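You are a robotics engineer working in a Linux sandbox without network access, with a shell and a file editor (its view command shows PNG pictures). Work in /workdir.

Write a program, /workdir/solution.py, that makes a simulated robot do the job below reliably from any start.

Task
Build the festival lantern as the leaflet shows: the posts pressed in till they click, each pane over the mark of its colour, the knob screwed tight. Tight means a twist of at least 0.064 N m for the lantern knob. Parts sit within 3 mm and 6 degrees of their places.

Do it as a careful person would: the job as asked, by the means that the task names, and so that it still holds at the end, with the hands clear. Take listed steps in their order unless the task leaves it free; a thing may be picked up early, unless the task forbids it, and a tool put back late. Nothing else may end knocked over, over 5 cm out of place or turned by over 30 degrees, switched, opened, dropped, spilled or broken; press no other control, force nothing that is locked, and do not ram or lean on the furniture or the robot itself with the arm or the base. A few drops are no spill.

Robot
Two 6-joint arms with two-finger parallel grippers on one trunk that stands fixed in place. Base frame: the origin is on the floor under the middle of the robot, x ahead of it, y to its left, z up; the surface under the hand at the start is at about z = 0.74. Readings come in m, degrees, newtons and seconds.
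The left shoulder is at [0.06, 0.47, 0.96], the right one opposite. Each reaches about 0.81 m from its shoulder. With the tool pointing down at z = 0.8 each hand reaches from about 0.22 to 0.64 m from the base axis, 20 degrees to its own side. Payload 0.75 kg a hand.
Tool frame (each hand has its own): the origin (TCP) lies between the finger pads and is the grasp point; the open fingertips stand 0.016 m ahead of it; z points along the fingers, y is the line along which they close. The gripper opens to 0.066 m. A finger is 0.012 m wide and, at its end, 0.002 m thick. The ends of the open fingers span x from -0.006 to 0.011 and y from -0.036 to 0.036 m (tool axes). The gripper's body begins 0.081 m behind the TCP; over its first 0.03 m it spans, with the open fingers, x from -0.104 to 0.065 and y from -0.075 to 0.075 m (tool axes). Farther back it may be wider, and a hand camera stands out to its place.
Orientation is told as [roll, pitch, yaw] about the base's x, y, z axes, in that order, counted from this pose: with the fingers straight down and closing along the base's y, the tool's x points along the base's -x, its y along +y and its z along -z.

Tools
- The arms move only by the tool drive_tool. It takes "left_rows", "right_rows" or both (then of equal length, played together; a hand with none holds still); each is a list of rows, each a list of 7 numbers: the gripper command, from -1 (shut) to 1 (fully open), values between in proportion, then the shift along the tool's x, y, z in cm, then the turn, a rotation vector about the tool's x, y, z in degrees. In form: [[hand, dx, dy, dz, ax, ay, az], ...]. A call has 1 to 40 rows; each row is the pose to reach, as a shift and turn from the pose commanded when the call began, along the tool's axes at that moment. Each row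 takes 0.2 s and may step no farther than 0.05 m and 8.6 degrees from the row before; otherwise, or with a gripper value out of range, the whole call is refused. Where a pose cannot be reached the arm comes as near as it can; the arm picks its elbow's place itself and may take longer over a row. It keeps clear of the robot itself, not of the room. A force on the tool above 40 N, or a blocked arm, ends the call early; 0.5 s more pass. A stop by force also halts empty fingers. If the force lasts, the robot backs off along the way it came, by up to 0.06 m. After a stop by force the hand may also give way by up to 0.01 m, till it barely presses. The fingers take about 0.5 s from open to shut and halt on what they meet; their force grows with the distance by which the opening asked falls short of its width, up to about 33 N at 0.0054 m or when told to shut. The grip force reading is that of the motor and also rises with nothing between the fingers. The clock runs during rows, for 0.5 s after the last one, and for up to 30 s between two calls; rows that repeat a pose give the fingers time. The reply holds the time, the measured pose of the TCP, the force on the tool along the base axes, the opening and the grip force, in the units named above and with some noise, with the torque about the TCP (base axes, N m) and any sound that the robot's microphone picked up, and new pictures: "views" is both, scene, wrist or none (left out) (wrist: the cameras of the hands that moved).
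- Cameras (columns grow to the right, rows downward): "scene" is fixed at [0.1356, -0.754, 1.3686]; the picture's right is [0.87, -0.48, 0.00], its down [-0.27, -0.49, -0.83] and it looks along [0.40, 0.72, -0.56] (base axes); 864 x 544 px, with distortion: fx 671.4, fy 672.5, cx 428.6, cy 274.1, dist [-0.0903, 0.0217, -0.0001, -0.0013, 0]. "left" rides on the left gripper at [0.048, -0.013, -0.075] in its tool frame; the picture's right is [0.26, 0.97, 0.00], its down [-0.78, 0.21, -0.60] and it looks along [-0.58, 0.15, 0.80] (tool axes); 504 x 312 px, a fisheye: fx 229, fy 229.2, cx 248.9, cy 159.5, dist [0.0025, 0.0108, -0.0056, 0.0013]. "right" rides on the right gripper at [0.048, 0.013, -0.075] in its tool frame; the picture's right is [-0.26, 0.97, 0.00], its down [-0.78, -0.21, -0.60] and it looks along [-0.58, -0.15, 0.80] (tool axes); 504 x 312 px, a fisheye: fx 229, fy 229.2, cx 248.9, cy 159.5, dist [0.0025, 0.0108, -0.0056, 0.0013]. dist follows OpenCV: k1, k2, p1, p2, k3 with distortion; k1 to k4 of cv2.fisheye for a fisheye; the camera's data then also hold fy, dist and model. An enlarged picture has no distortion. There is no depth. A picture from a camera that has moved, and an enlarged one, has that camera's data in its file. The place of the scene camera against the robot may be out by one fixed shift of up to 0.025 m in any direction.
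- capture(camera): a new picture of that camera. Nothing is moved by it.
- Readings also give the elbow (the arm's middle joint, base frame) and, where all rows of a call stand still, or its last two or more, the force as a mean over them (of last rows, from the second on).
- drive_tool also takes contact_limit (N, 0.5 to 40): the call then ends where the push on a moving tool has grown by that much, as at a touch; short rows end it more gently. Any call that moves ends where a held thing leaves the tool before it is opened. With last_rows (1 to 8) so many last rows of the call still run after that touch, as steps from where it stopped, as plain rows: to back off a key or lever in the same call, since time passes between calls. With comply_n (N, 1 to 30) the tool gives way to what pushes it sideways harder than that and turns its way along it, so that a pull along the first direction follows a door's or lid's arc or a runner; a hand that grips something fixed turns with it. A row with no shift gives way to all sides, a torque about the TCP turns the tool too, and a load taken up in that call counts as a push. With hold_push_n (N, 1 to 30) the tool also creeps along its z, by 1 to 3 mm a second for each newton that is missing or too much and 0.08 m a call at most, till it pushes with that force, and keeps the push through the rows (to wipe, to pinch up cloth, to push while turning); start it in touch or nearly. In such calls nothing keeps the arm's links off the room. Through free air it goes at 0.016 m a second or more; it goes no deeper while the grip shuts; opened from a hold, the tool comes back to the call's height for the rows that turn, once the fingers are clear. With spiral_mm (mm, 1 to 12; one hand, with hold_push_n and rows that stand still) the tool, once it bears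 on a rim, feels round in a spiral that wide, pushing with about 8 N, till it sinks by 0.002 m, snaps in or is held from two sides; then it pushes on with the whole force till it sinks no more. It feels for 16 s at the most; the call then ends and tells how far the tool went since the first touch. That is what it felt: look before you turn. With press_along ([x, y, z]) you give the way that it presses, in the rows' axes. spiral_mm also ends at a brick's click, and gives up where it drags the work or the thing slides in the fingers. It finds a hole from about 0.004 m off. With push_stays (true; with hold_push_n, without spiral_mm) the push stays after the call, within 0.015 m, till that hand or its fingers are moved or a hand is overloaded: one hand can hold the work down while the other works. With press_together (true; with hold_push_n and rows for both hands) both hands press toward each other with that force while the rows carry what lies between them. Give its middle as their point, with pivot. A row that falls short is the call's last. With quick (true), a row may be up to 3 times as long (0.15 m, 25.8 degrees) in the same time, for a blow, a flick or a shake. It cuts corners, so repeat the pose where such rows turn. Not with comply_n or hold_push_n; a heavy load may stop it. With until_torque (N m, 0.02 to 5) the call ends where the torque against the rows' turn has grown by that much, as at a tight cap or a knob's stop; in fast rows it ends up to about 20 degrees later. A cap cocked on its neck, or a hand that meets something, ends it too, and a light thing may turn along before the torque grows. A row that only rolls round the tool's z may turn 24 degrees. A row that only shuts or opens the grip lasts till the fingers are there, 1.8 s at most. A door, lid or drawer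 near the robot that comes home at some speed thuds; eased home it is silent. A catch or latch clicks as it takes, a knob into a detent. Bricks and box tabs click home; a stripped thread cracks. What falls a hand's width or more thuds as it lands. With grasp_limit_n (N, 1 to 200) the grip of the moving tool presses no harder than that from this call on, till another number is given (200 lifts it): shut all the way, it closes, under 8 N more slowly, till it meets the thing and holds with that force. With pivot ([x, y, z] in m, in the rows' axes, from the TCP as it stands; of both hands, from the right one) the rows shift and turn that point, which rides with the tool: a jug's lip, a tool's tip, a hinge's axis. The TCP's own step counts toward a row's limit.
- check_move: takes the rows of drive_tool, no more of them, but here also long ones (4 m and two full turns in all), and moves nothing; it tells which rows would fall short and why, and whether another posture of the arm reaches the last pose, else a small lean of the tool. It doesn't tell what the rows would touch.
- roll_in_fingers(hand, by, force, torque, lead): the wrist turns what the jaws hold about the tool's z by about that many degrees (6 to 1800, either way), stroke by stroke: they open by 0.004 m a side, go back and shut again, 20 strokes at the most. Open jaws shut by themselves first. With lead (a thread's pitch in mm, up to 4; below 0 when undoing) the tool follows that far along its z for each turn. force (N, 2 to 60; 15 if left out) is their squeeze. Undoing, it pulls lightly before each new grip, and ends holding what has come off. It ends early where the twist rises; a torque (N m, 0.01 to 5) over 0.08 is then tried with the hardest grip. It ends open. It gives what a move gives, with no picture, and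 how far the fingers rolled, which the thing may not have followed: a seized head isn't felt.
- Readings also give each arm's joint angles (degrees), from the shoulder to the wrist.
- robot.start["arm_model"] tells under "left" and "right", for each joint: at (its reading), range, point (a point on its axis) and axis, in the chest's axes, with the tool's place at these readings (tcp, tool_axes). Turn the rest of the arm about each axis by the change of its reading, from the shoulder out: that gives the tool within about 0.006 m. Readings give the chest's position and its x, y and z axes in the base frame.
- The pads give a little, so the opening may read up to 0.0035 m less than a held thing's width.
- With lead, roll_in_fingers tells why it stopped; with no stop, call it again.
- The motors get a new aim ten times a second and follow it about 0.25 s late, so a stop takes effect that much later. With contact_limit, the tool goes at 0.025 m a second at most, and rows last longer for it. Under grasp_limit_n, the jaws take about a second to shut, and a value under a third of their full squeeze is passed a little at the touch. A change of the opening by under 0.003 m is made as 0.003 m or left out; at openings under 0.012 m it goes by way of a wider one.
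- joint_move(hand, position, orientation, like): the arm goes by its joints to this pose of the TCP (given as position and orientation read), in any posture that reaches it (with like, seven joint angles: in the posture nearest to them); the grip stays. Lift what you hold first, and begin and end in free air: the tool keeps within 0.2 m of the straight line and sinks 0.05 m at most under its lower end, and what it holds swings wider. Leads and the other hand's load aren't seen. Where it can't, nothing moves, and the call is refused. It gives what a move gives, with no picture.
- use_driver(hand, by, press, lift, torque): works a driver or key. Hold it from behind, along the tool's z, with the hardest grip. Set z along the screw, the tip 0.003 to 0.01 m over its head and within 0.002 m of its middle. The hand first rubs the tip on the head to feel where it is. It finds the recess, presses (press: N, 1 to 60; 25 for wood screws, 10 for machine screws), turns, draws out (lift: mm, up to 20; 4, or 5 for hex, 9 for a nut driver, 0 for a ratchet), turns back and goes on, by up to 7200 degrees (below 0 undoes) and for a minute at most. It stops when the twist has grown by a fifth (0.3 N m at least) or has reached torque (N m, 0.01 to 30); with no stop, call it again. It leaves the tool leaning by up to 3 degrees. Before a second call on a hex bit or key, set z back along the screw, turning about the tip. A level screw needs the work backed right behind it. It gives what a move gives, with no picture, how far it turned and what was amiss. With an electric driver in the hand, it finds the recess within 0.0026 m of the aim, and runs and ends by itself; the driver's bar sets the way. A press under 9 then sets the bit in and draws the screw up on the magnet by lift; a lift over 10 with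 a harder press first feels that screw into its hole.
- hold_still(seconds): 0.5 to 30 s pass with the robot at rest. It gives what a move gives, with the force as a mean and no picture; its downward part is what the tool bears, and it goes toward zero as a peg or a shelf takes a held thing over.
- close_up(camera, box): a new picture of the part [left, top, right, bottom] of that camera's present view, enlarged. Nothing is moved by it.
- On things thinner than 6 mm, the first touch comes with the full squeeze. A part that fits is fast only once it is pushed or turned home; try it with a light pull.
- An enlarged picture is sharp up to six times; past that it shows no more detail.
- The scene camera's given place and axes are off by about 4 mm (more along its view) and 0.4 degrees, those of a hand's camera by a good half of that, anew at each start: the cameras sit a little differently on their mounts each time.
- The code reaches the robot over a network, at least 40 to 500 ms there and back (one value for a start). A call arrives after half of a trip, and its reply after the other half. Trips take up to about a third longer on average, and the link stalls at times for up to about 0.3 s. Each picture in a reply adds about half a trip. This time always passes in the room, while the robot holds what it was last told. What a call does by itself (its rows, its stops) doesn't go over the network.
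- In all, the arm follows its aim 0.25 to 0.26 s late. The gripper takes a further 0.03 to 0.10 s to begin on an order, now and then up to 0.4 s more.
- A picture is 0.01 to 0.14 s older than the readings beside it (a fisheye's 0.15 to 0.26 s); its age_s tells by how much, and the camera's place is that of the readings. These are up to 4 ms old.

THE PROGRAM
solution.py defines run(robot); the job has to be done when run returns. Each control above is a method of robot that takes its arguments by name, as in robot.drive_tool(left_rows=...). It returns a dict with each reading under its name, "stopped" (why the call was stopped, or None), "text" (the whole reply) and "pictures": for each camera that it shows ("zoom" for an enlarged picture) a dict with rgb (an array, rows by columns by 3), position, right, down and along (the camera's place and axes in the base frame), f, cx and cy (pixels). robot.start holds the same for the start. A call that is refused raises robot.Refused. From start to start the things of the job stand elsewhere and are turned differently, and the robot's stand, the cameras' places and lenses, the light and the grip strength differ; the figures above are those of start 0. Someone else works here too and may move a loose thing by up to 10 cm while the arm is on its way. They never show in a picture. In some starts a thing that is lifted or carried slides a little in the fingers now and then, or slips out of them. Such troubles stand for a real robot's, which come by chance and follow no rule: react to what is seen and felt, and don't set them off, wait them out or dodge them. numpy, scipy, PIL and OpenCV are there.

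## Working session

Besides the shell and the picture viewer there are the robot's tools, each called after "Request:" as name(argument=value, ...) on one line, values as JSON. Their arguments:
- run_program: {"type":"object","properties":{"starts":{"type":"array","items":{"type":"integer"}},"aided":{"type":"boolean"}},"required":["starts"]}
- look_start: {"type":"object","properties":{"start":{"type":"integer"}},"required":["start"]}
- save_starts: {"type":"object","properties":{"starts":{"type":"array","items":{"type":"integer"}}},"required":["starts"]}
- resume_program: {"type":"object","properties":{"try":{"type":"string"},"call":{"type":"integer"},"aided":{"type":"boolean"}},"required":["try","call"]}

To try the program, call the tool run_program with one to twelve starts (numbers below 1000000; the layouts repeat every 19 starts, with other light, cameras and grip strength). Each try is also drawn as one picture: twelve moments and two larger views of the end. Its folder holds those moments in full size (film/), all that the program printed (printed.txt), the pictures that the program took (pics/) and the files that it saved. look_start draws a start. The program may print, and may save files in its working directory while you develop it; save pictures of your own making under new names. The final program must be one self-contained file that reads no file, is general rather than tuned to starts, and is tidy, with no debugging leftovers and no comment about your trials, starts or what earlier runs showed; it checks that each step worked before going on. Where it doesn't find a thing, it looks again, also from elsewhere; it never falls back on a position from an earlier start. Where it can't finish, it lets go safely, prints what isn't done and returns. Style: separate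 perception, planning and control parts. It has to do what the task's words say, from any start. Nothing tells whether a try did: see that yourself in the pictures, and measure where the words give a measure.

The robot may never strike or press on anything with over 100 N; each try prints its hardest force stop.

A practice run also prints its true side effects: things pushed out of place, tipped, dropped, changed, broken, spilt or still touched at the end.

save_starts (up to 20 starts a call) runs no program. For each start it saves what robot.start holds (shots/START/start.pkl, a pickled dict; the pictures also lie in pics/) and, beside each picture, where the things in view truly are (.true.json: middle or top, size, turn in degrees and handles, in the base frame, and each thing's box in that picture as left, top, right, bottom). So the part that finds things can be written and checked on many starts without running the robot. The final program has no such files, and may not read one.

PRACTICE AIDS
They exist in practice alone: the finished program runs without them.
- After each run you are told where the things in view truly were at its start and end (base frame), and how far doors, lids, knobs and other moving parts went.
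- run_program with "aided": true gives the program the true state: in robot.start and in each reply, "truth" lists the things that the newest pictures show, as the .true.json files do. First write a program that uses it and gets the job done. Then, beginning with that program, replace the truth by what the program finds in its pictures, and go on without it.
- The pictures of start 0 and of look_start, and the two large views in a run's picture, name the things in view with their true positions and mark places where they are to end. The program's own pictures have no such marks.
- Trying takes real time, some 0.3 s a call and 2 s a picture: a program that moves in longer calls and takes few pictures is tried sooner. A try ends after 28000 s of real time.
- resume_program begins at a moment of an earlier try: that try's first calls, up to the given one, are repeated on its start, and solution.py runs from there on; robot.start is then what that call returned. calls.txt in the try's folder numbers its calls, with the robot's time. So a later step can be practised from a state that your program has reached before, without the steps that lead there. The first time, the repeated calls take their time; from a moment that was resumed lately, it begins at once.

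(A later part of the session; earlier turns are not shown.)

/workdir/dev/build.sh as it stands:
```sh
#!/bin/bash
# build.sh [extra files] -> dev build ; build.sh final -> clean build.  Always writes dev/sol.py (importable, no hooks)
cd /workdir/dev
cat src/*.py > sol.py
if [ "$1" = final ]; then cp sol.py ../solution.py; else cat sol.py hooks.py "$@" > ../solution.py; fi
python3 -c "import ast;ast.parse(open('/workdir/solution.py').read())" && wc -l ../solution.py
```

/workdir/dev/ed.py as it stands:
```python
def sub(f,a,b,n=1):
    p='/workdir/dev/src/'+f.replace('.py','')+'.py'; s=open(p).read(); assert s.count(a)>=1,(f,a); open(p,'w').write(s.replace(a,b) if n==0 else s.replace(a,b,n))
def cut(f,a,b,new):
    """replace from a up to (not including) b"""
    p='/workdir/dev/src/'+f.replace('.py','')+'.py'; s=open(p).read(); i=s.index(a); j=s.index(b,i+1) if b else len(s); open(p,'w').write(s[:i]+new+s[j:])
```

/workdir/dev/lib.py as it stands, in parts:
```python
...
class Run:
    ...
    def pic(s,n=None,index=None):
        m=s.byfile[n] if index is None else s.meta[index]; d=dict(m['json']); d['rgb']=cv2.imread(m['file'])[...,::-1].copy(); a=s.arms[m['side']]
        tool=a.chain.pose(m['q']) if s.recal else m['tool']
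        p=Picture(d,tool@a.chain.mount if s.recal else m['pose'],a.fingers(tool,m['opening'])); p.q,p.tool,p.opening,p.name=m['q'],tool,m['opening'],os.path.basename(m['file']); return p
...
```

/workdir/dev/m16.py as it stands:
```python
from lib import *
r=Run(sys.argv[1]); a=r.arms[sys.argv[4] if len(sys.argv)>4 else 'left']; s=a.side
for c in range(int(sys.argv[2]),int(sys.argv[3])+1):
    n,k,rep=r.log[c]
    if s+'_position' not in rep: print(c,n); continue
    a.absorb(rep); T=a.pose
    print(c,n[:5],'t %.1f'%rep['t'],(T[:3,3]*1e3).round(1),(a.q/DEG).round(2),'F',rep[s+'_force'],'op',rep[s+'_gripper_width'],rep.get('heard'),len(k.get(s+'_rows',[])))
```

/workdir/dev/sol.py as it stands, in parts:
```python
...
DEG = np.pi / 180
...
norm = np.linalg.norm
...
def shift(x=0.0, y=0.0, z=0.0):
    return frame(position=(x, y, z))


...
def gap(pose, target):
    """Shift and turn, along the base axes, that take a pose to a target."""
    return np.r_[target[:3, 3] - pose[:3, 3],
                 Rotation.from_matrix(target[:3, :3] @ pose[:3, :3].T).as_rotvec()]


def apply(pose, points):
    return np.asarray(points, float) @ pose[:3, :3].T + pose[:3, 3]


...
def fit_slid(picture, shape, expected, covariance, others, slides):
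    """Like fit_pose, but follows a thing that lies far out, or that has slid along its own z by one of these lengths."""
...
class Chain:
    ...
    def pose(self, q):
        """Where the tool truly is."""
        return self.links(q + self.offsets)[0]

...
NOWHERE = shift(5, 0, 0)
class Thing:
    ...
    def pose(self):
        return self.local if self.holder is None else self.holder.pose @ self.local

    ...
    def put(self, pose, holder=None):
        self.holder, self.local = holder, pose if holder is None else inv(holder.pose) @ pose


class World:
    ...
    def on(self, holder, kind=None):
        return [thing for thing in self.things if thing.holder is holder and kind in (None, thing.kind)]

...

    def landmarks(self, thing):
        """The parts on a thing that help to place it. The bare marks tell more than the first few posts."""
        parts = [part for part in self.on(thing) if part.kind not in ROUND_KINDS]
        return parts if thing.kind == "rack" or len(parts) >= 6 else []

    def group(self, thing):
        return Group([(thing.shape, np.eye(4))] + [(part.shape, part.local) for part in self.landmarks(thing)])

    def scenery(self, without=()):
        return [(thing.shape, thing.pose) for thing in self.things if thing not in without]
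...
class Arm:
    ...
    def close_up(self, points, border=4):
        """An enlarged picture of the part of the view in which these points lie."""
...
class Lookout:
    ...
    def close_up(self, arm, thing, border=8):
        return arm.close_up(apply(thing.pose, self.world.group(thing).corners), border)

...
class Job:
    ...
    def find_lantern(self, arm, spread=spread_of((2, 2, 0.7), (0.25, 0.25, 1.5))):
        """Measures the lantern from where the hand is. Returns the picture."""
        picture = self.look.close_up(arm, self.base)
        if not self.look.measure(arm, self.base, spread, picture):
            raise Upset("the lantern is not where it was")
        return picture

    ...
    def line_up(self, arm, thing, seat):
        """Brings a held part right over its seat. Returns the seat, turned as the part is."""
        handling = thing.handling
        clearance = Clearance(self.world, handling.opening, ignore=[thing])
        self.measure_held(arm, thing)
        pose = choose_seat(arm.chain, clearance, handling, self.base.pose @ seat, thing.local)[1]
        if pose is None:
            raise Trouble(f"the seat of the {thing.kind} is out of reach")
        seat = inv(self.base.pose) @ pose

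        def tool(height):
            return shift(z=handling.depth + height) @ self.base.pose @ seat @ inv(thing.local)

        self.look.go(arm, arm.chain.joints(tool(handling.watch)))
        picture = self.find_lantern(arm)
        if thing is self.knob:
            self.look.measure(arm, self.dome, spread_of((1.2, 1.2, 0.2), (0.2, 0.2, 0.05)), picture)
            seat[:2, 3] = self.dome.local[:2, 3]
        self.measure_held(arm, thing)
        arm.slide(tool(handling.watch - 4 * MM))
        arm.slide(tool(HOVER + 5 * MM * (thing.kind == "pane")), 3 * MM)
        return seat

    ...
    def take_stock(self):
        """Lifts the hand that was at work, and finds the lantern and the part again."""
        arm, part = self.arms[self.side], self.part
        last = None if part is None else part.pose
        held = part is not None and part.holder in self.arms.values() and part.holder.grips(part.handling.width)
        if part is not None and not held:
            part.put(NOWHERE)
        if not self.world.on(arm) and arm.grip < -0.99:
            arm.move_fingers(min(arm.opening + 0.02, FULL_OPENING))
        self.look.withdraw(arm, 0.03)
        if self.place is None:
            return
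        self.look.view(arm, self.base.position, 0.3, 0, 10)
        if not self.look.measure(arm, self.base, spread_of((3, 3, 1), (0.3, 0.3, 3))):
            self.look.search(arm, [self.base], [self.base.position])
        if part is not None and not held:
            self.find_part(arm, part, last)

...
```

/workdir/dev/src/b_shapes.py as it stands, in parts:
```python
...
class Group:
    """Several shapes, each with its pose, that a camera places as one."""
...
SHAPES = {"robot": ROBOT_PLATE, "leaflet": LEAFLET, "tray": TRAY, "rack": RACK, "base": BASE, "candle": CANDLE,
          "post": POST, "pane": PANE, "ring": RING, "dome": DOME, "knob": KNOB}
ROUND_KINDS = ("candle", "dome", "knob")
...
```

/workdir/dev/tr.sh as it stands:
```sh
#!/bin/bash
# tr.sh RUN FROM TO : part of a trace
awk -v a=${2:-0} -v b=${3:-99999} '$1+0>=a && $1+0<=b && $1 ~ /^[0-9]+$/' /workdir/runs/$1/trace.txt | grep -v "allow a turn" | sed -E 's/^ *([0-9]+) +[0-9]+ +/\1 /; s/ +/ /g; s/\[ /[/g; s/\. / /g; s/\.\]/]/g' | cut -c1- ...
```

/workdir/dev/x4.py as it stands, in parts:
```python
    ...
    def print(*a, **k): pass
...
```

View /workdir/tmp/a.png

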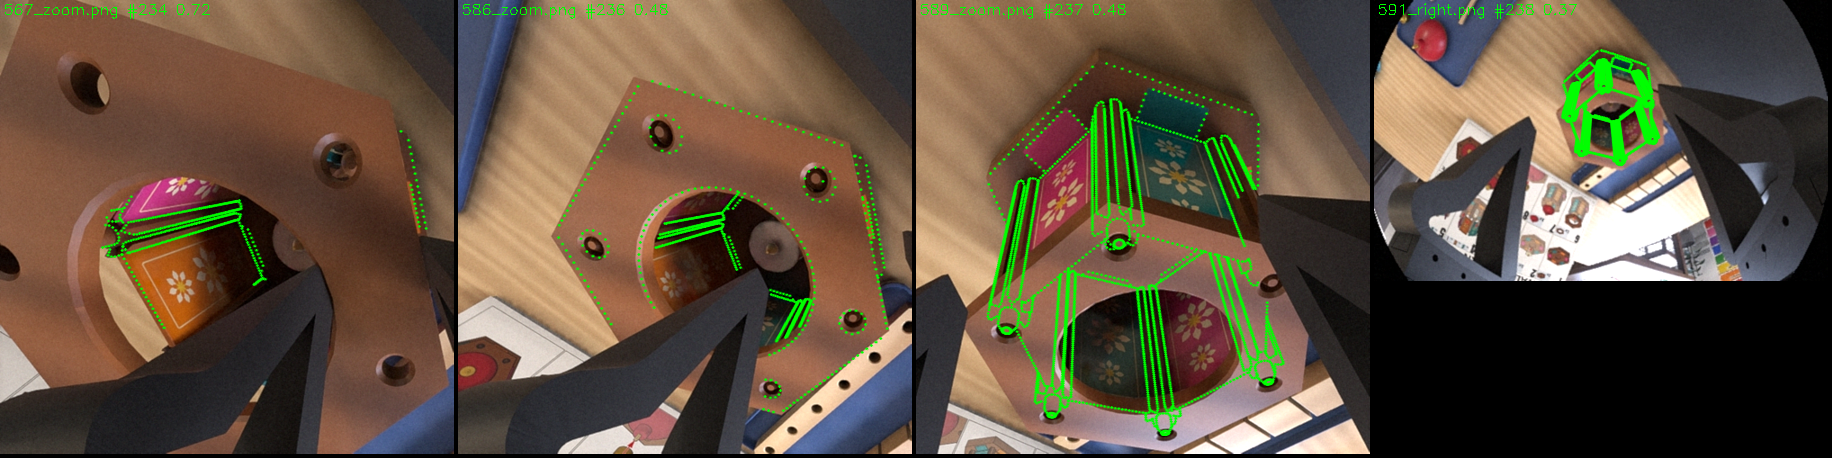

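```bash
cd /workdir/dev && cat > m46.py <<'P'
from lib import *
for run in sys.argv[1:]:
    r=Run(run); out=[]
    for n,f in enumerate(r.fits):
        ks=[k for k,T in f['members']]
        if ks[0]=='base' and 'ring' in ks:
            p=r.pic(index=f['index'][0]); mem=[(SHAPES[k],T) for k,T in f['members'] if k in('base','ring')]
            oth=[(SHAPES[k],T) for k,T in f['others'] if k]+[(SHAPES[k],f['expected']@T) for k,T in f['members'] if k not in('base','ring')]
            g=fit_slid(p,Group(mem),f['expected'],f['cov'],oth,()); top=shift(z=.117); d=gap(f['pose']@top,g.pose@top)
            out.append('%d:%.2f>%.2f(%d) %.1f/%.1f/%.1f'%(f['call'],f['share'],g.share,g.count,norm(d[:2])*1e3,d[2]*1e3,d[5]/DEG))
    print(run[-3:],'  '.join(out[:9]))
P
python3 m46.py 033_start{151,157,164,160,161}; W=150 ./tr.sh 033_start164 56 72 | grep -v "^[0-9]* creep\|settle\|sink\|move_fing\|height"; W=150 ./tr.sh 033_start164 684 712 | grep -v "^[0-9]* creep\|settle\|sink\|move_fing\|height"
```

```text
151 590:0.68>0.78(208) 0.0/0.0/0.0  601:0.95>0.95(120) 0.0/-0.0/-0.0  614:0.90>0.91(165) 0.0/-0.0/0.0  629:0.69>0.80(165) 0.6/-0.8/-0.4  663:0.70>0.82(169) 0.4/-0.4/-0.4  716:0.94>0.95(152) 0.0/-0.0/0.0  728:0.93>0.94(183) 0.0/0.0/0.0  741:0.90>0.91(144) 0.0/0.0/0.0  750:0.92>0.93(148) 0.0/0.0/-0.0
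157 530:0.48>0.76(209) 0.5/1.7/1.4
164 602:0.64>0.73(211) 0.2/-0.0/0.2  613:0.97>0.97(121) 0.0/-0.0/0.0  626:0.94>0.96(168) 0.0/-0.0/-0.0  641:0.79>0.87(195) 0.1/-0.1/0.1  670:0.96>0.97(145) 0.0/0.0/0.0  681:0.92>0.93(181) 0.0/0.0/0.0  694:0.93>0.94(152) 0.0/-0.0/0.0  698:0.77>0.85(182) 0.3/-0.4/-0.1  710:0.92>0.93(147) 0.0/-0.0/-0.0
160 547:0.62>0.75(227) 0.0/-0.0/-0.1  558:0.94>0.94(116) 0.0/-0.0/0.0  577:0.90>0.92(174) 0.0/0.0/-0.0  591:0.74>0.86(195) 0.1/-0.1/0.0  638:0.73>0.85(196) 0.2/-0.2/0.0  668:0.92>0.93(140) 0.0/-0.0/-0.0  681:0.92>0.93(184) 0.0/-0.0/-0.0  696:0.90>0.90(140) 0.0/0.0/-0.0  705:0.93>0.93(141) 0.0/0.0/-0.0
161 610:0.76>0.83(229) 0.0/0.1/0.1  621:0.97>0.98(123) 0.0/0.0/0.0  634:0.94>0.94(182) 0.0/0.0/-0.0  650:0.73>0.89(201) 0.4/0.4/-0.0  674:0.73>0.89(203) 0.4/0.4/-0.1  706:0.96>0.97(143) 0.0/-0.0/0.0  724:0.96>0.96(190) 0.0/0.0/-0.0  737:0.96>0.97(150) 0.0/0.0/-0.0  746:0.97>0.97(153) 0.0/-0.0/-0.0
57 > close_in right
65 > find_hauled_lantern right 1.0000
66 fit#51 base pic 66 share 0.11 n 26 [-0.8 -1 -0.3 0 0 -1 ] at [449.5 -105.5 762.8]
66 fit#52 base pic 66 share 0.10 n 23 [-1.3 -0.2 0.2 -0 -0 -1.5] at [445.5 -109.4 763.2]
66 fit#53 base pic 66 share 0.10 n 25 [1.6 1.1 -0 -0 0 1.2] at [444.3 -112.3 763 ]
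66 RAISE Upset the lantern did not follow the hand
66 > take_stock
68 go [380.9 -167.7 950.5] [45 12 97 -4 62 1]
69 fit#54 base pic 69 share 0.19 n 56 [13.5 1 0.4 -0 0.1 1.2] at [464.7 -102.1 763.4]
69 > search right
70 go [375.3 -172.4 1040.4] [45 15 75 -4 90 1]
71 > recognise right base
71 fit#55 base pic 71 share 0.90 n 246 [0.6 -0.1 0.5 -0 0 -0.4] at [360.6 -162.1 762.5]
71 fit#56 base pic 71 share 0.23 n 58 [4.6 1.3 0.9 0 -0 3.3] at [346.6 -151.7 762.9]
71 fit#57 base pic 71 share 0.20 n 57 [-3.6 3.9 0 0 -0 -0.4] at [374.4 -167.1 762 ]
72 fit#58 base pic 72 share 0.98 n 306 [0 0.8 0.3 0 -0.1 0 ] at [360.7 -161.4 762.8]
72 < recognise True
72 > fetch_base
72 > haul
72 > grasp right base 0.0660 0.0400
72 > approach right base 0.0660 0.0400
684 fit#443 knob pic 684 share 0.82 n 60 [0.3 4.3 1.7 -0.4 0.9 0 ] at [343 -31.8 934.6]
686 > close_in right
689 bear_down 9 at [343.7 -32.8 952 ] F [1 0.9 3.4] op 23.5
691 screw False force 9.0 q 165 z 950.3
693 > knob_gap right
694 fit#444 base pic 694 share 0.93 n 154 [-1.4 3 0 -0.2 0 -0 ] at [342.4 -33.5 762 ]
695 fit#445 knob pic 695 share 0.49 n 37 [0.2 -1 0.1 0 0 -0 ] at [341.9 -29.2 934.7]
695 RAISE Upset the knob is not on the dome
695 > take_stock
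697 go [291.5 -115.1 959.4] [58 9 101 -4 61 1]
698 fit#446 base pic 698 share 0.77 n 516 [0.9 -3.6 -0 0.1 -0.1 -0.1] at [343.3 -37.1 761.9]
698 > tighten_knob
698 > grasp right knob 0.0440 0.0385
698 > approach right knob 0.0440 0.0385
699 go [342.9 -32.1 998.4] [58 36 49 -4 96 -163]
700 fit#447 knob pic 700 share 0.82 n 60 [-0.7 -1.5 -0.2 -0.4 1 0 ] at [341.7 -33.4 934.4]
702 > close_in right
705 bear_down 9 at [343 -34.1 951.9] F [1.1 2.1 8.5] op 23.5
707 screw False force 9.0 q 165 z 949.9
709 > knob_gap right
710 fit#448 base pic 710 share 0.92 n 149 [-1.6 2 -0.1 -0.1 0.1 0.3] at [341.7 -35.2 761.8]
711 fit#449 knob pic 711 share 0.79 n 60 [1.8 -2.9 -1.9 0 0 -0 ] at [342.2 -34 932.4]
711 < knob_gap 0.0066
```

```bash
cd /workdir/dev && python3 - <<'P'
from ed import *
cut('e_world','    def landmarks(self, thing):','    def group(self','''    def landmarks(self, thing):
        """The parts on a thing that help to place it.

        The bare marks tell more than the first few posts, and the ring more than what lies in its shadow.
        """
        parts = [part for part in self.on(thing) if part.kind not in ROUND_KINDS]
        return self.on(thing, "ring") or (parts if thing.kind == "rack" or len(parts) >= 6 else [])

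''')
sub('h_job','''        self.find_lantern(arm)
        picture = arm.close_up(apply(self.knob.pose''','''        self.find_lantern(arm)
        self.knob.local[:2, 3] = self.dome.local[:2, 3]
        picture = arm.close_up(apply(self.knob.pose''')
P
W=150 ./tr.sh 033_start151 652 660; W=150 ./tr.sh 032_start156 367 375; grep -h "left the tool" ../runs/0*/trace.txt /dev/null | grep -c drive_tool;  grep "left the tool" ../runs/0*/trace.txt | grep drive_tool | cut -c1-100
```

```text
652 creep 3 miss [0.1 0.5 -0.1 0.1 -0.1 -0.3] F [1.1 0.4 1.7] op 44.2
652 > close_in right
653 settle miss 0.59 calls 1 wl -0.15 q [-15 31 105 -0 45 -95]
654 sink [0.1 0.2 -0.1] F [-3.4 0.3 2.7]
654 > pick_up right knob 0.0250
655 move_fingers op 23.8 f 33
656 creep 6 miss [2.8 -0.5 2.7 -0 -0 -0.4] F [-0.8 1.6 -2.8] op 23.8
656 > put_in right knob
656 > line_up right knob
657 fit#599 knob pic 657 share 0.85 n 50 [-0.4 0.4 -1.3 0.5 -0.2 0.1] at [461.2 -576 768.6]
658 ! drive_tool stopped in row 14 (right hand): the held thing left the tool; the commanded pose is now the measured one {'heard': 'thud'}
658 RAISE Upset stopped in row 14 (right hand): the held thing left the tool; the commanded pose is now the measured one
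658 > take_stock
659 move_fingers op 20.0 f 0
660 creep 4 miss [-0.3 -0.4 1.3 0.1 -0.1 -0.4] F [0.7 -0.1 -1.9] op 20.0
367 fit#753 candle pic 367 share 0.91 n 80 [-0.3 -0.1 0.2 -0 -0.1 -0 ] at [519.6 -297.9 742 ]
368 creep 3 miss [-2.3 -1.2 -2.2 -0.3 0.3 0.1] F [1.1 0 1 ] op 62.0
369 creep 4 miss [-1.3 -0.3 -1 0.1 0.1 0.2] F [0.2 0.2 1.4] op 62.0
369 > close_in right
370 settle miss 0.92 calls 1 wl -0.34 q [21 33 98 -0 33 1]
371 sink [-1.7 0.6 -1.4] F [-2.3 -0.6 1.5]
371 > pick_up right candle 0.0250
372 move_fingers op 36.4 f 26
373 ! drive_tool stopped in row 7 (right hand): the held thing left the tool; the commanded pose is now the measured one {}
373 RAISE Upset stopped in row 7 (right hand): the held thing left the tool; the commanded pose is now the measured one
373 > take_stock
374 move_fingers op 24.8 f 0
375 creep 4 miss [-2.2 -1.1 -3.2 -0.3 0.6 -0.1] F [0.6 0.2 -2.1] op 24.8
15
../runs/019_start106/trace.txt: 125   255     ! drive_tool stopped in row 2 (left hand): the held th
../runs/020_start101/trace.txt: 498  1011   ! drive_tool stopped in row 10 (right hand): the held th
../runs/020_start101/trace.txt: 511  1041   ! drive_tool stopped in row 12 (right hand): the held th
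../runs/020_start101/trace.txt: 524  1072   ! drive_tool stopped in row 9 (right hand): the held thi
../runs/020_start101/trace.txt: 536  1101   ! drive_tool stopped in row 8 (right hand): the held thi
../runs/020_start101/trace.txt: 550  1132   ! drive_tool stopped in row 7 (right hand): the held thi
../runs/020_start104/trace.txt: 382   661   ! drive_tool stopped in row 9 (right hand): the held thi
../runs/020_start111/trace.txt: 369   694   ! drive_tool stopped in row 10 (right hand): the held th
../runs/020_start111/trace.txt: 382   722   ! drive_tool stopped in row 11 (right hand): the held th
../runs/020_start112/trace.txt: 424   805   ! drive_tool stopped in row 20 (right hand): the held th
../runs/020_start113/trace.txt: 395   702   ! drive_tool stopped in row 16 (right hand): the held th
../runs/030_start155/trace.txt: 589  1030    ! drive_tool stopped in row 7 (right hand): the held th
../runs/030_start156/trace.txt: 604  1066    ! drive_tool stopped in row 7 (right hand): the held th
../runs/032_start156/trace.txt: 373   646   ! drive_tool stopped in row 7 (right hand): the held thi
../runs/033_start151/trace.txt: 658  1149      ! drive_tool stopped in row 14 (right hand): the held
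```

```bash
cd /workdir/dev && python3 - <<'P'
from ed import *
sub('h_job','''        if part is not None and not held:
            part.put(NOWHERE)
''','''        if part is not None and not held and part.holder is not self.base:
            part.put(NOWHERE)
''')
P
W=150 ./tr.sh 033_start151 660 712 | grep -v "^[0-9]* creep\|settle\|sink\|move_fing\|height" | grep -v "knob pic.*share 0.[0-6]" | head -50; python3 m16.py 033_start151 657 659 right
```

```text
662 go [240.6 -173 949.6] [60 -4 117 -2 58 3]
663 fit#600 base pic 663 share 0.70 n 475 [0.3 0.1 -0.2 -0 0 0 ] at [288 -92 760]
663 > find_part right knob
664 go [264.6 -131.8 1053.3] [60 1 91 -2 79 3]
664 > sits_right right knob
665 < sits_right False
666 go [303.2 -132.8 1052.8] [51 8 82 7 87 -62]
666 > sits_right right knob
667 < sits_right False
668 go [245.2 -97.3 1052.6] [69 8 82 -11 87 67]
668 > sits_right right knob
669 < sits_right False
669 > search right
670 go [269.8 -448.1 1038.3] [7 -28 121 -2 88 3]
671 > recognise right tray
671 fit#604 tray pic 671 share 0.95 n 116 [-2.8 0.9 0.2 -0.1 -0.2 -0.1] at [366.2 -440.1 740.2]
671 fit#605 tray pic 671 share 0.58 n 74 [-2.9 -0.6 0.3 -0.1 -0.2 -0.1] at [366.1 -462.6 740.3]
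671 fit#606 tray pic 671 share 0.95 n 116 [-2.9 -20 0.3 -0.2 -0.2 -0.1] at [366.1 -440 740.3]
672 fit#607 tray pic 672 share 0.93 n 110 [0.8 0.6 0.8 0.2 -0.1 0.1] at [366.9 -439.5 741 ]
672 < recognise True
672 > search right
673 go [250.4 -257.2 1035 ] [49 -13 109 -2 85 3]
677 go [299.6 -328.1 865.2] [31 -7 141 -2 37 3]
679 go [336.7 -357.7 861.9] [17 1 131 11 46 -76]
681 go [291.5 -282.1 862.5] [46 1 131 -16 46 82]
682 fit#657 knob pic 680 share 0.72 n 38 [1.6 -2.1 -0.1 1.5 -0.5 9.2] at [339.5 -314.6 751.9]
682 fit#658 knob pic 682 share 0.76 n 50 [0.3 -0.1 0.9 0.1 0 8.3] at [338.2 -312.5 752.9]
682 fit#661 knob pic 680 share 0.73 n 37 [-1.5 -1.7 -0.2 1.5 0.2 -14 ] at [339.7 -314.5 751.8]
682 fit#662 knob pic 682 share 0.76 n 51 [-2.7 0.2 0.4 0.8 0.2 -15.1] at [338.5 -312.6 752.4]
682 fit#689 knob pic 680 share 0.70 n 36 [0.5 -2.9 -0.1 -0.6 0.2 -1 ] at [341.7 -299.8 751.9]
682 > set_knob
682 > mount right knob
682 > take right knob
682 > stand_up right knob
682 > approach right knob 0.0440 0.0400
683 go [340.5 -298.1 806.8] [44 31 105 -23 75 157]
684 fit#763 knob pic 684 share 0.72 n 52 [2.1 -0.2 -1 -0.8 0.1 0.7] at [340.3 -312.7 751.9]
687 > pick_up right knob 0.0400
690 go [349.1 -294.3 804.1] [41 42 91 -17 92 -12]
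695 > search right
696 go [258.3 -353.6 1036.7] [32 -24 119 -2 87 3]
699 fit#764 knob pic 698 share 0.70 n 52 [-3.2 3.5 1.2 -0 0.9 0.6] at [341.8 -302.5 741.2]
699 fit#781 knob pic 698 share 0.73 n 41 [-4.8 3.4 -0.4 -0.6 0.2 -2.8] at [334.5 -305.2 758.2]
700 go [298.6 -327.7 865.1] [32 -6 140 -2 37 3]
702 go [334.9 -356.3 861.4] [17 1 131 11 46 -76]
704 go [292.3 -282.3 861.3] [46 1 131 -16 46 81]
705 fit#795 knob pic 698 share 0.71 n 53 [1.4 0.5 1.2 -0.2 0.9 1.2] at [341.7 -302.5 741.2]
705 fit#796 knob pic 701 share 0.79 n 60 [0.6 -0.1 1.5 0.6 0.1 0.3] at [340.9 -303.1 741.5]
705 fit#797 knob pic 703 share 0.80 n 52 [1.6 -1.5 1.8 -1 0.5 -0.1] at [341.9 -304.5 741.8]
705 fit#798 knob pic 705 share 0.73 n 55 [1.3 1.2 0.5 0.7 -1.7 -0.6] at [341.6 -301.8 740.5]
657 close_up
658 drive t 1148.9 [ 318.8 -182.4  966.1] [ 48.41   7.66  98.26  -1.53  75.06 -10.16] F [0.1, 0.1, -0.3] op 0.0 thud 17
659 drive t 1150.2 [ 318.6 -182.3  966.2] [ 48.41   7.65  98.26  -1.46  75.08 -10.18] F [-0.2, 0.3, 1.3] op 0.02 None 2
```

```bash
cd /workdir/dev && ./build.sh && rm -rf src_034 && cp -r src src_034
```

```text
2485 ../solution.py
```

Request:
run_program(starts=[165,166,167,168,169,170,171,172,173,174,175,176])

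```text
start 165: the simulator could not run this start; take another

start 166: the program ran to its end; ended at 754 s after 375 calls; force stops 0; side effects: none; picture: runs/034_start166/film.png
truly, at the start (base frame, m): lantern base middle [0.425, -0.002, 0.751], turned 30.0 degrees; electric candle middle [0.686, -0.346, 0.769], turned 154.0 degrees; pink lantern pane middle [0.462, 0.315, 0.796], turned -99.0 degrees; orange lantern pane middle [0.325, 0.336, 0.796], turned -99.0 degrees; teal lantern pane middle [0.507, 0.308, 0.796], turned -99.0 degrees; pink lantern pane middle [0.553, 0.301, 0.796], turned -99.0 degrees; orange lantern pane middle [0.416, 0.322, 0.796], turned -99.0 degrees; teal lantern pane middle [0.371, 0.329, 0.796], turned -99.0 degrees; lantern crown ring middle [0.362, -0.29, 0.757], turned -90.0 degrees; lantern dome middle [0.498, -0.29, 0.776], turned -90.0 degrees; lantern post middle [0.307, 0.217, 0.81], turned -99.0 degrees; lantern post middle [0.353, 0.21, 0.81], turned -99.0 degrees; lantern post middle [0.398, 0.203, 0.81], turned -99.0 degrees; lantern post middle [0.444, 0.196, 0.81], turned -99.0 degrees; lantern post middle [0.489, 0.189, 0.81], turned -99.0 degrees; lantern post middle [0.535, 0.183, 0.81], turned -99.0 degrees
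truly, at the end (base frame, m): lantern base middle [0.308, -0.013, 0.751], turned 28.0 degrees; electric candle middle [0.308, -0.012, 0.783], turned -139.0 degrees; pink lantern pane middle [0.462, 0.315, 0.796], turned -99.0 degrees; orange lantern pane middle [0.325, 0.335, 0.796], turned -99.0 degrees; teal lantern pane middle [0.507, 0.308, 0.796], turned -99.0 degrees; pink lantern pane middle [0.553, 0.301, 0.796], turned -99.0 degrees; orange lantern pane middle [0.416, 0.322, 0.796], turned -99.0 degrees; teal lantern pane middle [0.371, 0.329, 0.796], turned -99.0 degrees; lantern crown ring middle [0.362, -0.29, 0.757], turned -90.0 degrees; lantern dome middle [0.498, -0.29, 0.776], turned -90.0 degrees; lantern post middle [0.361, -0.046, 0.813], turned -152.0 degrees; lantern post middle [0.306, -0.075, 0.813], turned -151.0 degrees; lantern post middle [0.363, 0.016, 0.813], turned -152.0 degrees; lantern post middle [0.253, -0.042, 0.813], turned -152.0 degrees; lantern post middle [0.31, 0.049, 0.813], turned -151.0 degrees; lantern post middle [0.535, 0.183, 0.81], turned -99.0 degrees
Stopped at pressing a post in: the post does not click.
Not done: pressing a post in, a post, pressing a post in, a pane, a pane, a pane, a pane, a pane, a pane, the ring, the dome, the knob, screwing the knob tight, clearing the hands
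left to do 14 ['369:the post does not click']
real 1537 s pics 106 cpu 102

start 167: the simulator could not run this start; take another

start 168: the simulator could not run this start; take another

start 169: the program ran to its end; ended at 1296 s after 666 calls; force stops 0; side effects: none; picture: runs/034_start169/film.png
truly, at the start (base frame, m): lantern base middle [0.355, -0.099, 0.751], turned 87.0 degrees; electric candle middle [0.397, -0.257, 0.773], turned -108.0 degrees; pink lantern pane middle [0.361, 0.26, 0.796], turned -95.0 degrees; orange lantern pane middle [0.224, 0.271, 0.796], turned -95.0 degrees; teal lantern pane middle [0.407, 0.256, 0.796], turned -95.0 degrees; pink lantern pane middle [0.453, 0.253, 0.796], turned -95.0 degrees; orange lantern pane middle [0.316, 0.264, 0.796], turned -95.0 degrees; teal lantern pane middle [0.27, 0.268, 0.796], turned -95.0 degrees; lantern crown ring middle [0.262, -0.34, 0.757], turned -90.0 degrees; lantern dome middle [0.41, -0.365, 0.777], turned 117.0 degrees; lantern post middle [0.214, 0.152, 0.81], turned -95.0 degrees; lantern post middle [0.26, 0.148, 0.81], turned -95.0 degrees; lantern post middle [0.306, 0.144, 0.81], turned -95.0 degrees; lantern post middle [0.352, 0.141, 0.81], turned -95.0 degrees; lantern post middle [0.397, 0.137, 0.81], turned -95.0 degrees; lantern post middle [0.443, 0.133, 0.81], turned -95.0 degrees
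truly, at the end (base frame, m): lantern base middle [0.316, -0.019, 0.751], turned -159.0 degrees; pink lantern pane middle [0.283, -0.061, 0.814], turned 141.0 degrees; orange lantern pane middle [0.336, -0.069, 0.814], turned 21.0 degrees; teal lantern pane middle [0.263, -0.011, 0.814], turned -99.0 degrees; pink lantern pane middle [0.35, 0.023, 0.814], turned -38.0 degrees; orange lantern pane middle [0.297, 0.032, 0.814], turned 22.0 degrees; teal lantern pane middle [0.37, -0.026, 0.814], turned 82.0 degrees; lantern crown ring middle [0.316, -0.019, 0.873], turned -99.0 degrees; lantern dome middle [0.316, -0.021, 0.904], turned 144.0 degrees; lantern post middle [0.326, 0.043, 0.813], turned 21.0 degrees; lantern post middle [0.268, 0.02, 0.813], turned 21.0 degrees; lantern post middle [0.374, 0.004, 0.813], turned 22.0 degrees; lantern post middle [0.259, -0.041, 0.813], turned 22.0 degrees; lantern post middle [0.365, -0.057, 0.813], turned 22.0 degrees; lantern post middle [0.307, -0.08, 0.813], turned 83.0 degrees; lantern knob middle [0.316, -0.021, 0.938], turned -90.0 degrees
The lantern is built and its knob is tight.
left to do 0 []
real 2477 s pics 159 cpu 130

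start 170: the program ran to its end; ended at 1617 s after 682 calls; force stops 0; side effects: none; picture: runs/034_start170/film.png
truly, at the start (base frame, m): lantern base middle [0.366, -0.164, 0.751], turned -58.0 degrees; electric candle middle [0.58, -0.4, 0.769], turned 96.0 degrees; pink lantern pane middle [0.388, 0.165, 0.796], turned -90.0 degrees; orange lantern pane middle [0.25, 0.165, 0.796], turned -90.0 degrees; teal lantern pane middle [0.434, 0.165, 0.796], turned -90.0 degrees; pink lantern pane middle [0.48, 0.165, 0.796], turned -90.0 degrees; orange lantern pane middle [0.342, 0.165, 0.796], turned -90.0 degrees; teal lantern pane middle [0.296, 0.165, 0.796], turned -90.0 degrees; lantern crown ring middle [0.312, -0.44, 0.757], turned -90.0 degrees; lantern dome middle [0.448, -0.44, 0.776], turned -90.0 degrees; lantern post middle [0.25, 0.045, 0.81], turned -90.0 degrees; lantern post middle [0.296, 0.045, 0.81], turned -90.0 degrees; lantern post middle [0.342, 0.045, 0.81], turned -90.0 degrees; lantern post middle [0.388, 0.045, 0.81], turned -90.0 degrees; lantern post middle [0.434, 0.045, 0.81], turned -90.0 degrees; lantern post middle [0.48, 0.045, 0.81], turned -90.0 degrees
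truly, at the end (base frame, m): lantern base middle [0.285, -0.096, 0.751], turned 54.0 degrees; pink lantern pane middle [0.28, -0.149, 0.814], turned 174.0 degrees; orange lantern pane middle [0.329, -0.127, 0.814], turned 55.0 degrees; teal lantern pane middle [0.237, -0.118, 0.814], turned -66.0 degrees; pink lantern pane middle [0.29, -0.042, 0.814], turned -5.0 degrees; orange lantern pane middle [0.241, -0.065, 0.814], turned -125.0 degrees; teal lantern pane middle [0.334, -0.073, 0.814], turned 114.0 degrees; lantern crown ring middle [0.285, -0.096, 0.873], turned -66.0 degrees; lantern dome middle [0.284, -0.097, 0.904], turned -60.0 degrees; lantern post middle [0.26, -0.039, 0.813], turned -65.0 degrees; lantern post middle [0.321, -0.045, 0.813], turned 54.0 degrees; lantern post middle [0.224, -0.09, 0.813], turned 115.0 degrees; lantern post middle [0.347, -0.102, 0.813], turned -5.0 degrees; lantern post middle [0.249, -0.146, 0.813], turned 55.0 degrees; lantern post middle [0.311, -0.152, 0.813], turned 54.0 degrees; lantern knob middle [0.284, -0.097, 0.938], turned -63.0 degrees
The lantern is built and its knob is tight.
left to do 0 ['73:the candle is not where it was']
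real 2664 s pics 167 cpu 131

start 171: the simulator could not run this start; take another

start 172: the program ran to its end; ended at 1037 s after 521 calls; force stops 0; side effects: none; picture: runs/034_start172/film.png
truly, at the start (base frame, m): lantern base middle [0.367, 0.059, 0.751], turned 34.0 degrees; electric candle middle [0.48, -0.152, 0.773], turned 18.0 degrees; pink lantern pane middle [0.398, 0.374, 0.796], turned -84.0 degrees; orange lantern pane middle [0.261, 0.36, 0.796], turned -84.0 degrees; teal lantern pane middle [0.444, 0.378, 0.796], turned -84.0 degrees; pink lantern pane middle [0.49, 0.383, 0.796], turned -84.0 degrees; orange lantern pane middle [0.352, 0.369, 0.796], turned -84.0 degrees; teal lantern pane middle [0.307, 0.364, 0.796], turned -84.0 degrees; lantern crown ring middle [0.312, -0.24, 0.757], turned -90.0 degrees; lantern dome middle [0.457, -0.282, 0.777], turned 27.0 degrees; lantern post middle [0.273, 0.241, 0.81], turned -84.0 degrees; lantern post middle [0.318, 0.245, 0.81], turned -84.0 degrees; lantern post middle [0.364, 0.25, 0.81], turned -84.0 degrees; lantern post middle [0.41, 0.254, 0.81], turned -84.0 degrees; lantern post middle [0.456, 0.259, 0.81], turned -84.0 degrees; lantern knob middle [0.344, -0.379, 0.754], turned -9.0 degrees
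truly, at the end (base frame, m): lantern base middle [0.318, 0.011, 0.751], turned 40.0 degrees; electric candle middle [0.318, 0.011, 0.783], turned 59.0 degrees; pink lantern pane middle [0.397, 0.391, 0.769], turned -109.0 degrees; orange lantern pane middle [0.283, 0.052, 0.814], turned 40.0 degrees; teal lantern pane middle [0.445, 0.378, 0.796], turned -84.0 degrees; pink lantern pane middle [0.49, 0.382, 0.796], turned -84.0 degrees; orange lantern pane middle [0.353, 0.369, 0.796], turned -84.0 degrees; teal lantern pane middle [0.265, 0.002, 0.814], turned -80.0 degrees; lantern crown ring middle [0.312, -0.24, 0.757], turned -90.0 degrees; lantern dome middle [0.457, -0.282, 0.777], turned 27.0 degrees; lantern post middle [0.376, -0.011, 0.813], turned -138.0 degrees; lantern post middle [0.329, -0.05, 0.813], turned -139.0 degrees; lantern post middle [0.365, 0.05, 0.813], turned -140.0 degrees; lantern post middle [0.27, -0.029, 0.813], turned -140.0 degrees; lantern post middle [0.307, 0.072, 0.813], turned -140.0 degrees; lantern post middle [0.259, 0.032, 0.813], turned -79.0 degrees
Stopped at a pane: the pane does not go in.
Not done: a pane, a pane, a pane, a pane, the ring, the dome, the knob, screwing the knob tight, clearing the hands
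left to do 9 ['411:the lantern is not where it was', '507:the pane does not go in']
real 1943 s pics 132 cpu 127

start 173: the program ran to its end; ended at 1225 s after 676 calls; force stops 0; side effects: none; picture: runs/034_start173/film.png
truly, at the start (base frame, m): lantern base middle [0.372, -0.033, 0.751], turned -175.0 degrees; electric candle middle [0.586, -0.356, 0.769], turned -114.0 degrees; pink lantern pane middle [0.401, 0.279, 0.796], turned -85.0 degrees; orange lantern pane middle [0.263, 0.266, 0.796], turned -85.0 degrees; teal lantern pane middle [0.446, 0.284, 0.796], turned -85.0 degrees; pink lantern pane middle [0.492, 0.288, 0.796], turned -85.0 degrees; orange lantern pane middle [0.355, 0.275, 0.796], turned -85.0 degrees; teal lantern pane middle [0.309, 0.271, 0.796], turned -85.0 degrees; lantern crown ring middle [0.312, -0.34, 0.757], turned -90.0 degrees; lantern dome middle [0.448, -0.34, 0.776], turned -90.0 degrees; lantern post middle [0.274, 0.147, 0.81], turned -85.0 degrees; lantern post middle [0.32, 0.151, 0.81], turned -85.0 degrees; lantern post middle [0.366, 0.156, 0.81], turned -85.0 degrees; lantern post middle [0.412, 0.16, 0.81], turned -85.0 degrees; lantern post middle [0.458, 0.164, 0.81], turned -85.0 degrees; lantern post middle [0.503, 0.168, 0.81], turned -85.0 degrees
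truly, at the end (base frame, m): lantern base middle [0.322, -0.013, 0.751], turned 23.0 degrees; pink lantern pane middle [0.289, -0.056, 0.814], turned 143.0 degrees; orange lantern pane middle [0.343, -0.063, 0.814], turned -156.0 degrees; teal lantern pane middle [0.268, -0.006, 0.814], turned -97.0 degrees; pink lantern pane middle [0.354, 0.029, 0.814], turned -37.0 degrees; orange lantern pane middle [0.3, 0.036, 0.814], turned 23.0 degrees; teal lantern pane middle [0.375, -0.02, 0.814], turned 84.0 degrees; lantern crown ring middle [0.321, -0.014, 0.873], turned -37.0 degrees; lantern dome middle [0.321, -0.016, 0.904], turned -85.0 degrees; lantern post middle [0.272, 0.024, 0.813], turned 24.0 degrees; lantern post middle [0.329, 0.048, 0.813], turned 23.0 degrees; lantern post middle [0.265, -0.038, 0.813], turned 23.0 degrees; lantern post middle [0.379, 0.011, 0.813], turned 22.0 degrees; lantern post middle [0.314, -0.075, 0.813], turned 21.0 degrees; lantern post middle [0.371, -0.051, 0.813], turned 82.0 degrees; lantern knob middle [0.321, -0.016, 0.938], turned 50.0 degrees
The lantern is built and its knob is tight.
left to do 0 []
real 2366 s pics 160 cpu 129

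start 174: the program ran to its end; ended at 1264 s after 679 calls; force stops 0; side effects: none; picture: runs/034_start174/film.png
truly, at the start (base frame, m): lantern base middle [0.363, 0.005, 0.751], turned 29.0 degrees; electric candle middle [0.669, -0.266, 0.769], turned 64.0 degrees; pink lantern pane middle [0.458, 0.331, 0.796], turned -94.0 degrees; orange lantern pane middle [0.321, 0.34, 0.796], turned -94.0 degrees; teal lantern pane middle [0.504, 0.328, 0.796], turned -94.0 degrees; pink lantern pane middle [0.55, 0.326, 0.796], turned -94.0 degrees; orange lantern pane middle [0.413, 0.334, 0.796], turned -94.0 degrees; teal lantern pane middle [0.367, 0.337, 0.796], turned -94.0 degrees; lantern crown ring middle [0.362, -0.29, 0.757], turned -90.0 degrees; lantern dome middle [0.498, -0.29, 0.776], turned -90.0 degrees; lantern post middle [0.313, 0.22, 0.81], turned -94.0 degrees; lantern post middle [0.359, 0.217, 0.81], turned -94.0 degrees; lantern post middle [0.405, 0.214, 0.81], turned -94.0 degrees; lantern post middle [0.451, 0.211, 0.81], turned -94.0 degrees; lantern post middle [0.497, 0.209, 0.81], turned -94.0 degrees; lantern post middle [0.543, 0.206, 0.81], turned -94.0 degrees
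truly, at the end (base frame, m): lantern base middle [0.328, -0.015, 0.751], turned -153.0 degrees; pink lantern pane middle [0.299, -0.06, 0.814], turned 147.0 degrees; orange lantern pane middle [0.352, -0.063, 0.814], turned -153.0 degrees; teal lantern pane middle [0.275, -0.012, 0.814], turned -93.0 degrees; pink lantern pane middle [0.358, 0.03, 0.814], turned -33.0 degrees; orange lantern pane middle [0.304, 0.033, 0.814], turned 27.0 degrees; teal lantern pane middle [0.382, -0.018, 0.814], turned 87.0 degrees; lantern crown ring middle [0.328, -0.016, 0.873], turned -33.0 degrees; lantern dome middle [0.328, -0.017, 0.904], turned -85.0 degrees; lantern post middle [0.277, 0.019, 0.813], turned 27.0 degrees; lantern post middle [0.332, 0.047, 0.813], turned 27.0 degrees; lantern post middle [0.273, -0.043, 0.813], turned 26.0 degrees; lantern post middle [0.384, 0.013, 0.813], turned 26.0 degrees; lantern post middle [0.325, -0.077, 0.813], turned 27.0 degrees; lantern post middle [0.38, -0.049, 0.813], turned 25.0 degrees; lantern knob middle [0.328, -0.017, 0.938], turned 161.0 degrees
The lantern is built and its knob is tight.
left to do 0 []
real 2327 s pics 156 cpu 129

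start 175: the program did not end by itself; ended at 112 s after 56 calls; force stops 0; side effects: none; picture: runs/034_start175/film.png
truly, at the start (base frame, m): lantern base middle [0.314, 0.054, 0.751], turned -107.0 degrees; electric candle middle [0.535, -0.259, 0.769], turned 61.0 degrees; pink lantern pane middle [0.364, 0.379, 0.796], turned -94.0 degrees; orange lantern pane middle [0.226, 0.39, 0.796], turned -94.0 degrees; teal lantern pane middle [0.41, 0.376, 0.796], turned -94.0 degrees; pink lantern pane middle [0.456, 0.372, 0.796], turned -94.0 degrees; orange lantern pane middle [0.318, 0.383, 0.796], turned -94.0 degrees; teal lantern pane middle [0.272, 0.386, 0.796], turned -94.0 degrees; lantern crown ring middle [0.262, -0.24, 0.757], turned -90.0 degrees; lantern dome middle [0.398, -0.24, 0.776], turned -90.0 degrees; lantern post middle [0.217, 0.27, 0.81], turned -94.0 degrees; lantern post middle [0.263, 0.266, 0.81], turned -94.0 degrees; lantern post middle [0.309, 0.263, 0.81], turned -94.0 degrees; lantern post middle [0.355, 0.259, 0.81], turned -94.0 degrees; lantern post middle [0.401, 0.256, 0.81], turned -94.0 degrees; lantern post middle [0.447, 0.252, 0.81], turned -94.0 degrees
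truly, at the end (base frame, m): lantern base middle [0.314, 0.054, 0.751], turned -107.0 degrees; electric candle middle [0.535, -0.259, 0.769], turned 61.0 degrees; pink lantern pane middle [0.364, 0.379, 0.796], turned -94.0 degrees; orange lantern pane middle [0.226, 0.39, 0.796], turned -94.0 degrees; teal lantern pane middle [0.41, 0.376, 0.796], turned -94.0 degrees; pink lantern pane middle [0.456, 0.372, 0.796], turned -94.0 degrees; orange lantern pane middle [0.318, 0.383, 0.796], turned -94.0 degrees; teal lantern pane middle [0.272, 0.386, 0.796], turned -94.0 degrees; lantern crown ring middle [0.262, -0.24, 0.757], turned -90.0 degrees; lantern dome middle [0.398, -0.24, 0.776], turned -90.0 degrees; lantern post middle [0.217, 0.27, 0.81], turned -94.0 degrees; lantern post middle [0.263, 0.266, 0.81], turned -94.0 degrees; lantern post middle [0.309, 0.263, 0.81], turned -94.0 degrees; lantern post middle [0.355, 0.259, 0.81], turned -94.0 degrees; lantern post middle [0.401, 0.256, 0.81], turned -94.0 degrees; lantern post middle [0.447, 0.252, 0.81], turned -94.0 degrees

start 176: the program ran to its end; ended at 1497 s after 787 calls; force stops 0; side effects: none; picture: runs/034_start176/film.png
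truly, at the start (base frame, m): lantern base middle [0.35, -0.199, 0.751], turned -19.0 degrees; electric candle middle [0.64, -0.401, 0.769], turned -81.0 degrees; pink lantern pane middle [0.405, 0.183, 0.796], turned -88.0 degrees; orange lantern pane middle [0.267, 0.178, 0.796], turned -88.0 degrees; teal lantern pane middle [0.451, 0.185, 0.796], turned -88.0 degrees; pink lantern pane middle [0.497, 0.186, 0.796], turned -88.0 degrees; orange lantern pane middle [0.359, 0.181, 0.796], turned -88.0 degrees; teal lantern pane middle [0.313, 0.18, 0.796], turned -88.0 degrees; lantern crown ring middle [0.312, -0.44, 0.757], turned -90.0 degrees; lantern dome middle [0.448, -0.44, 0.776], turned -90.0 degrees; lantern post middle [0.271, 0.058, 0.81], turned -88.0 degrees; lantern post middle [0.317, 0.06, 0.81], turned -88.0 degrees; lantern post middle [0.363, 0.061, 0.81], turned -88.0 degrees; lantern post middle [0.409, 0.063, 0.81], turned -88.0 degrees; lantern post middle [0.455, 0.065, 0.81], turned -88.0 degrees; lantern post middle [0.501, 0.066, 0.81], turned -88.0 degrees
truly, at the end (base frame, m): lantern base middle [0.288, -0.076, 0.751], turned -125.0 degrees; pink lantern pane middle [0.284, -0.13, 0.814], turned 174.0 degrees; orange lantern pane middle [0.332, -0.107, 0.814], turned 55.0 degrees; teal lantern pane middle [0.239, -0.099, 0.814], turned -65.0 degrees; pink lantern pane middle [0.293, -0.023, 0.814], turned -5.0 degrees; orange lantern pane middle [0.244, -0.045, 0.814], turned -125.0 degrees; teal lantern pane middle [0.336, -0.054, 0.814], turned 114.0 degrees; lantern crown ring middle [0.288, -0.077, 0.873], turned -65.0 degrees; lantern dome middle [0.287, -0.078, 0.904], turned -96.0 degrees; lantern post middle [0.262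, -0.02, 0.813], turned -65.0 degrees; lantern post middle [0.226, -0.071, 0.813], turned 115.0 degrees; lantern post middle [0.323, -0.026, 0.813], turned 55.0 degrees; lantern post middle [0.252, -0.127, 0.813], turned -4.0 degrees; lantern post middle [0.349, -0.082, 0.813], turned -5.0 degrees; lantern post middle [0.314, -0.133, 0.813], turned 54.0 degrees; lantern knob middle [0.287, -0.078, 0.938], turned -80.0 degrees
The lantern is built and its knob is tight.
left to do 0 ['97:stopped in row 7 (right hand): the held thing left the tool; the commanded pose is now the measured one']
real 2642 s pics 184 cpu 142
```

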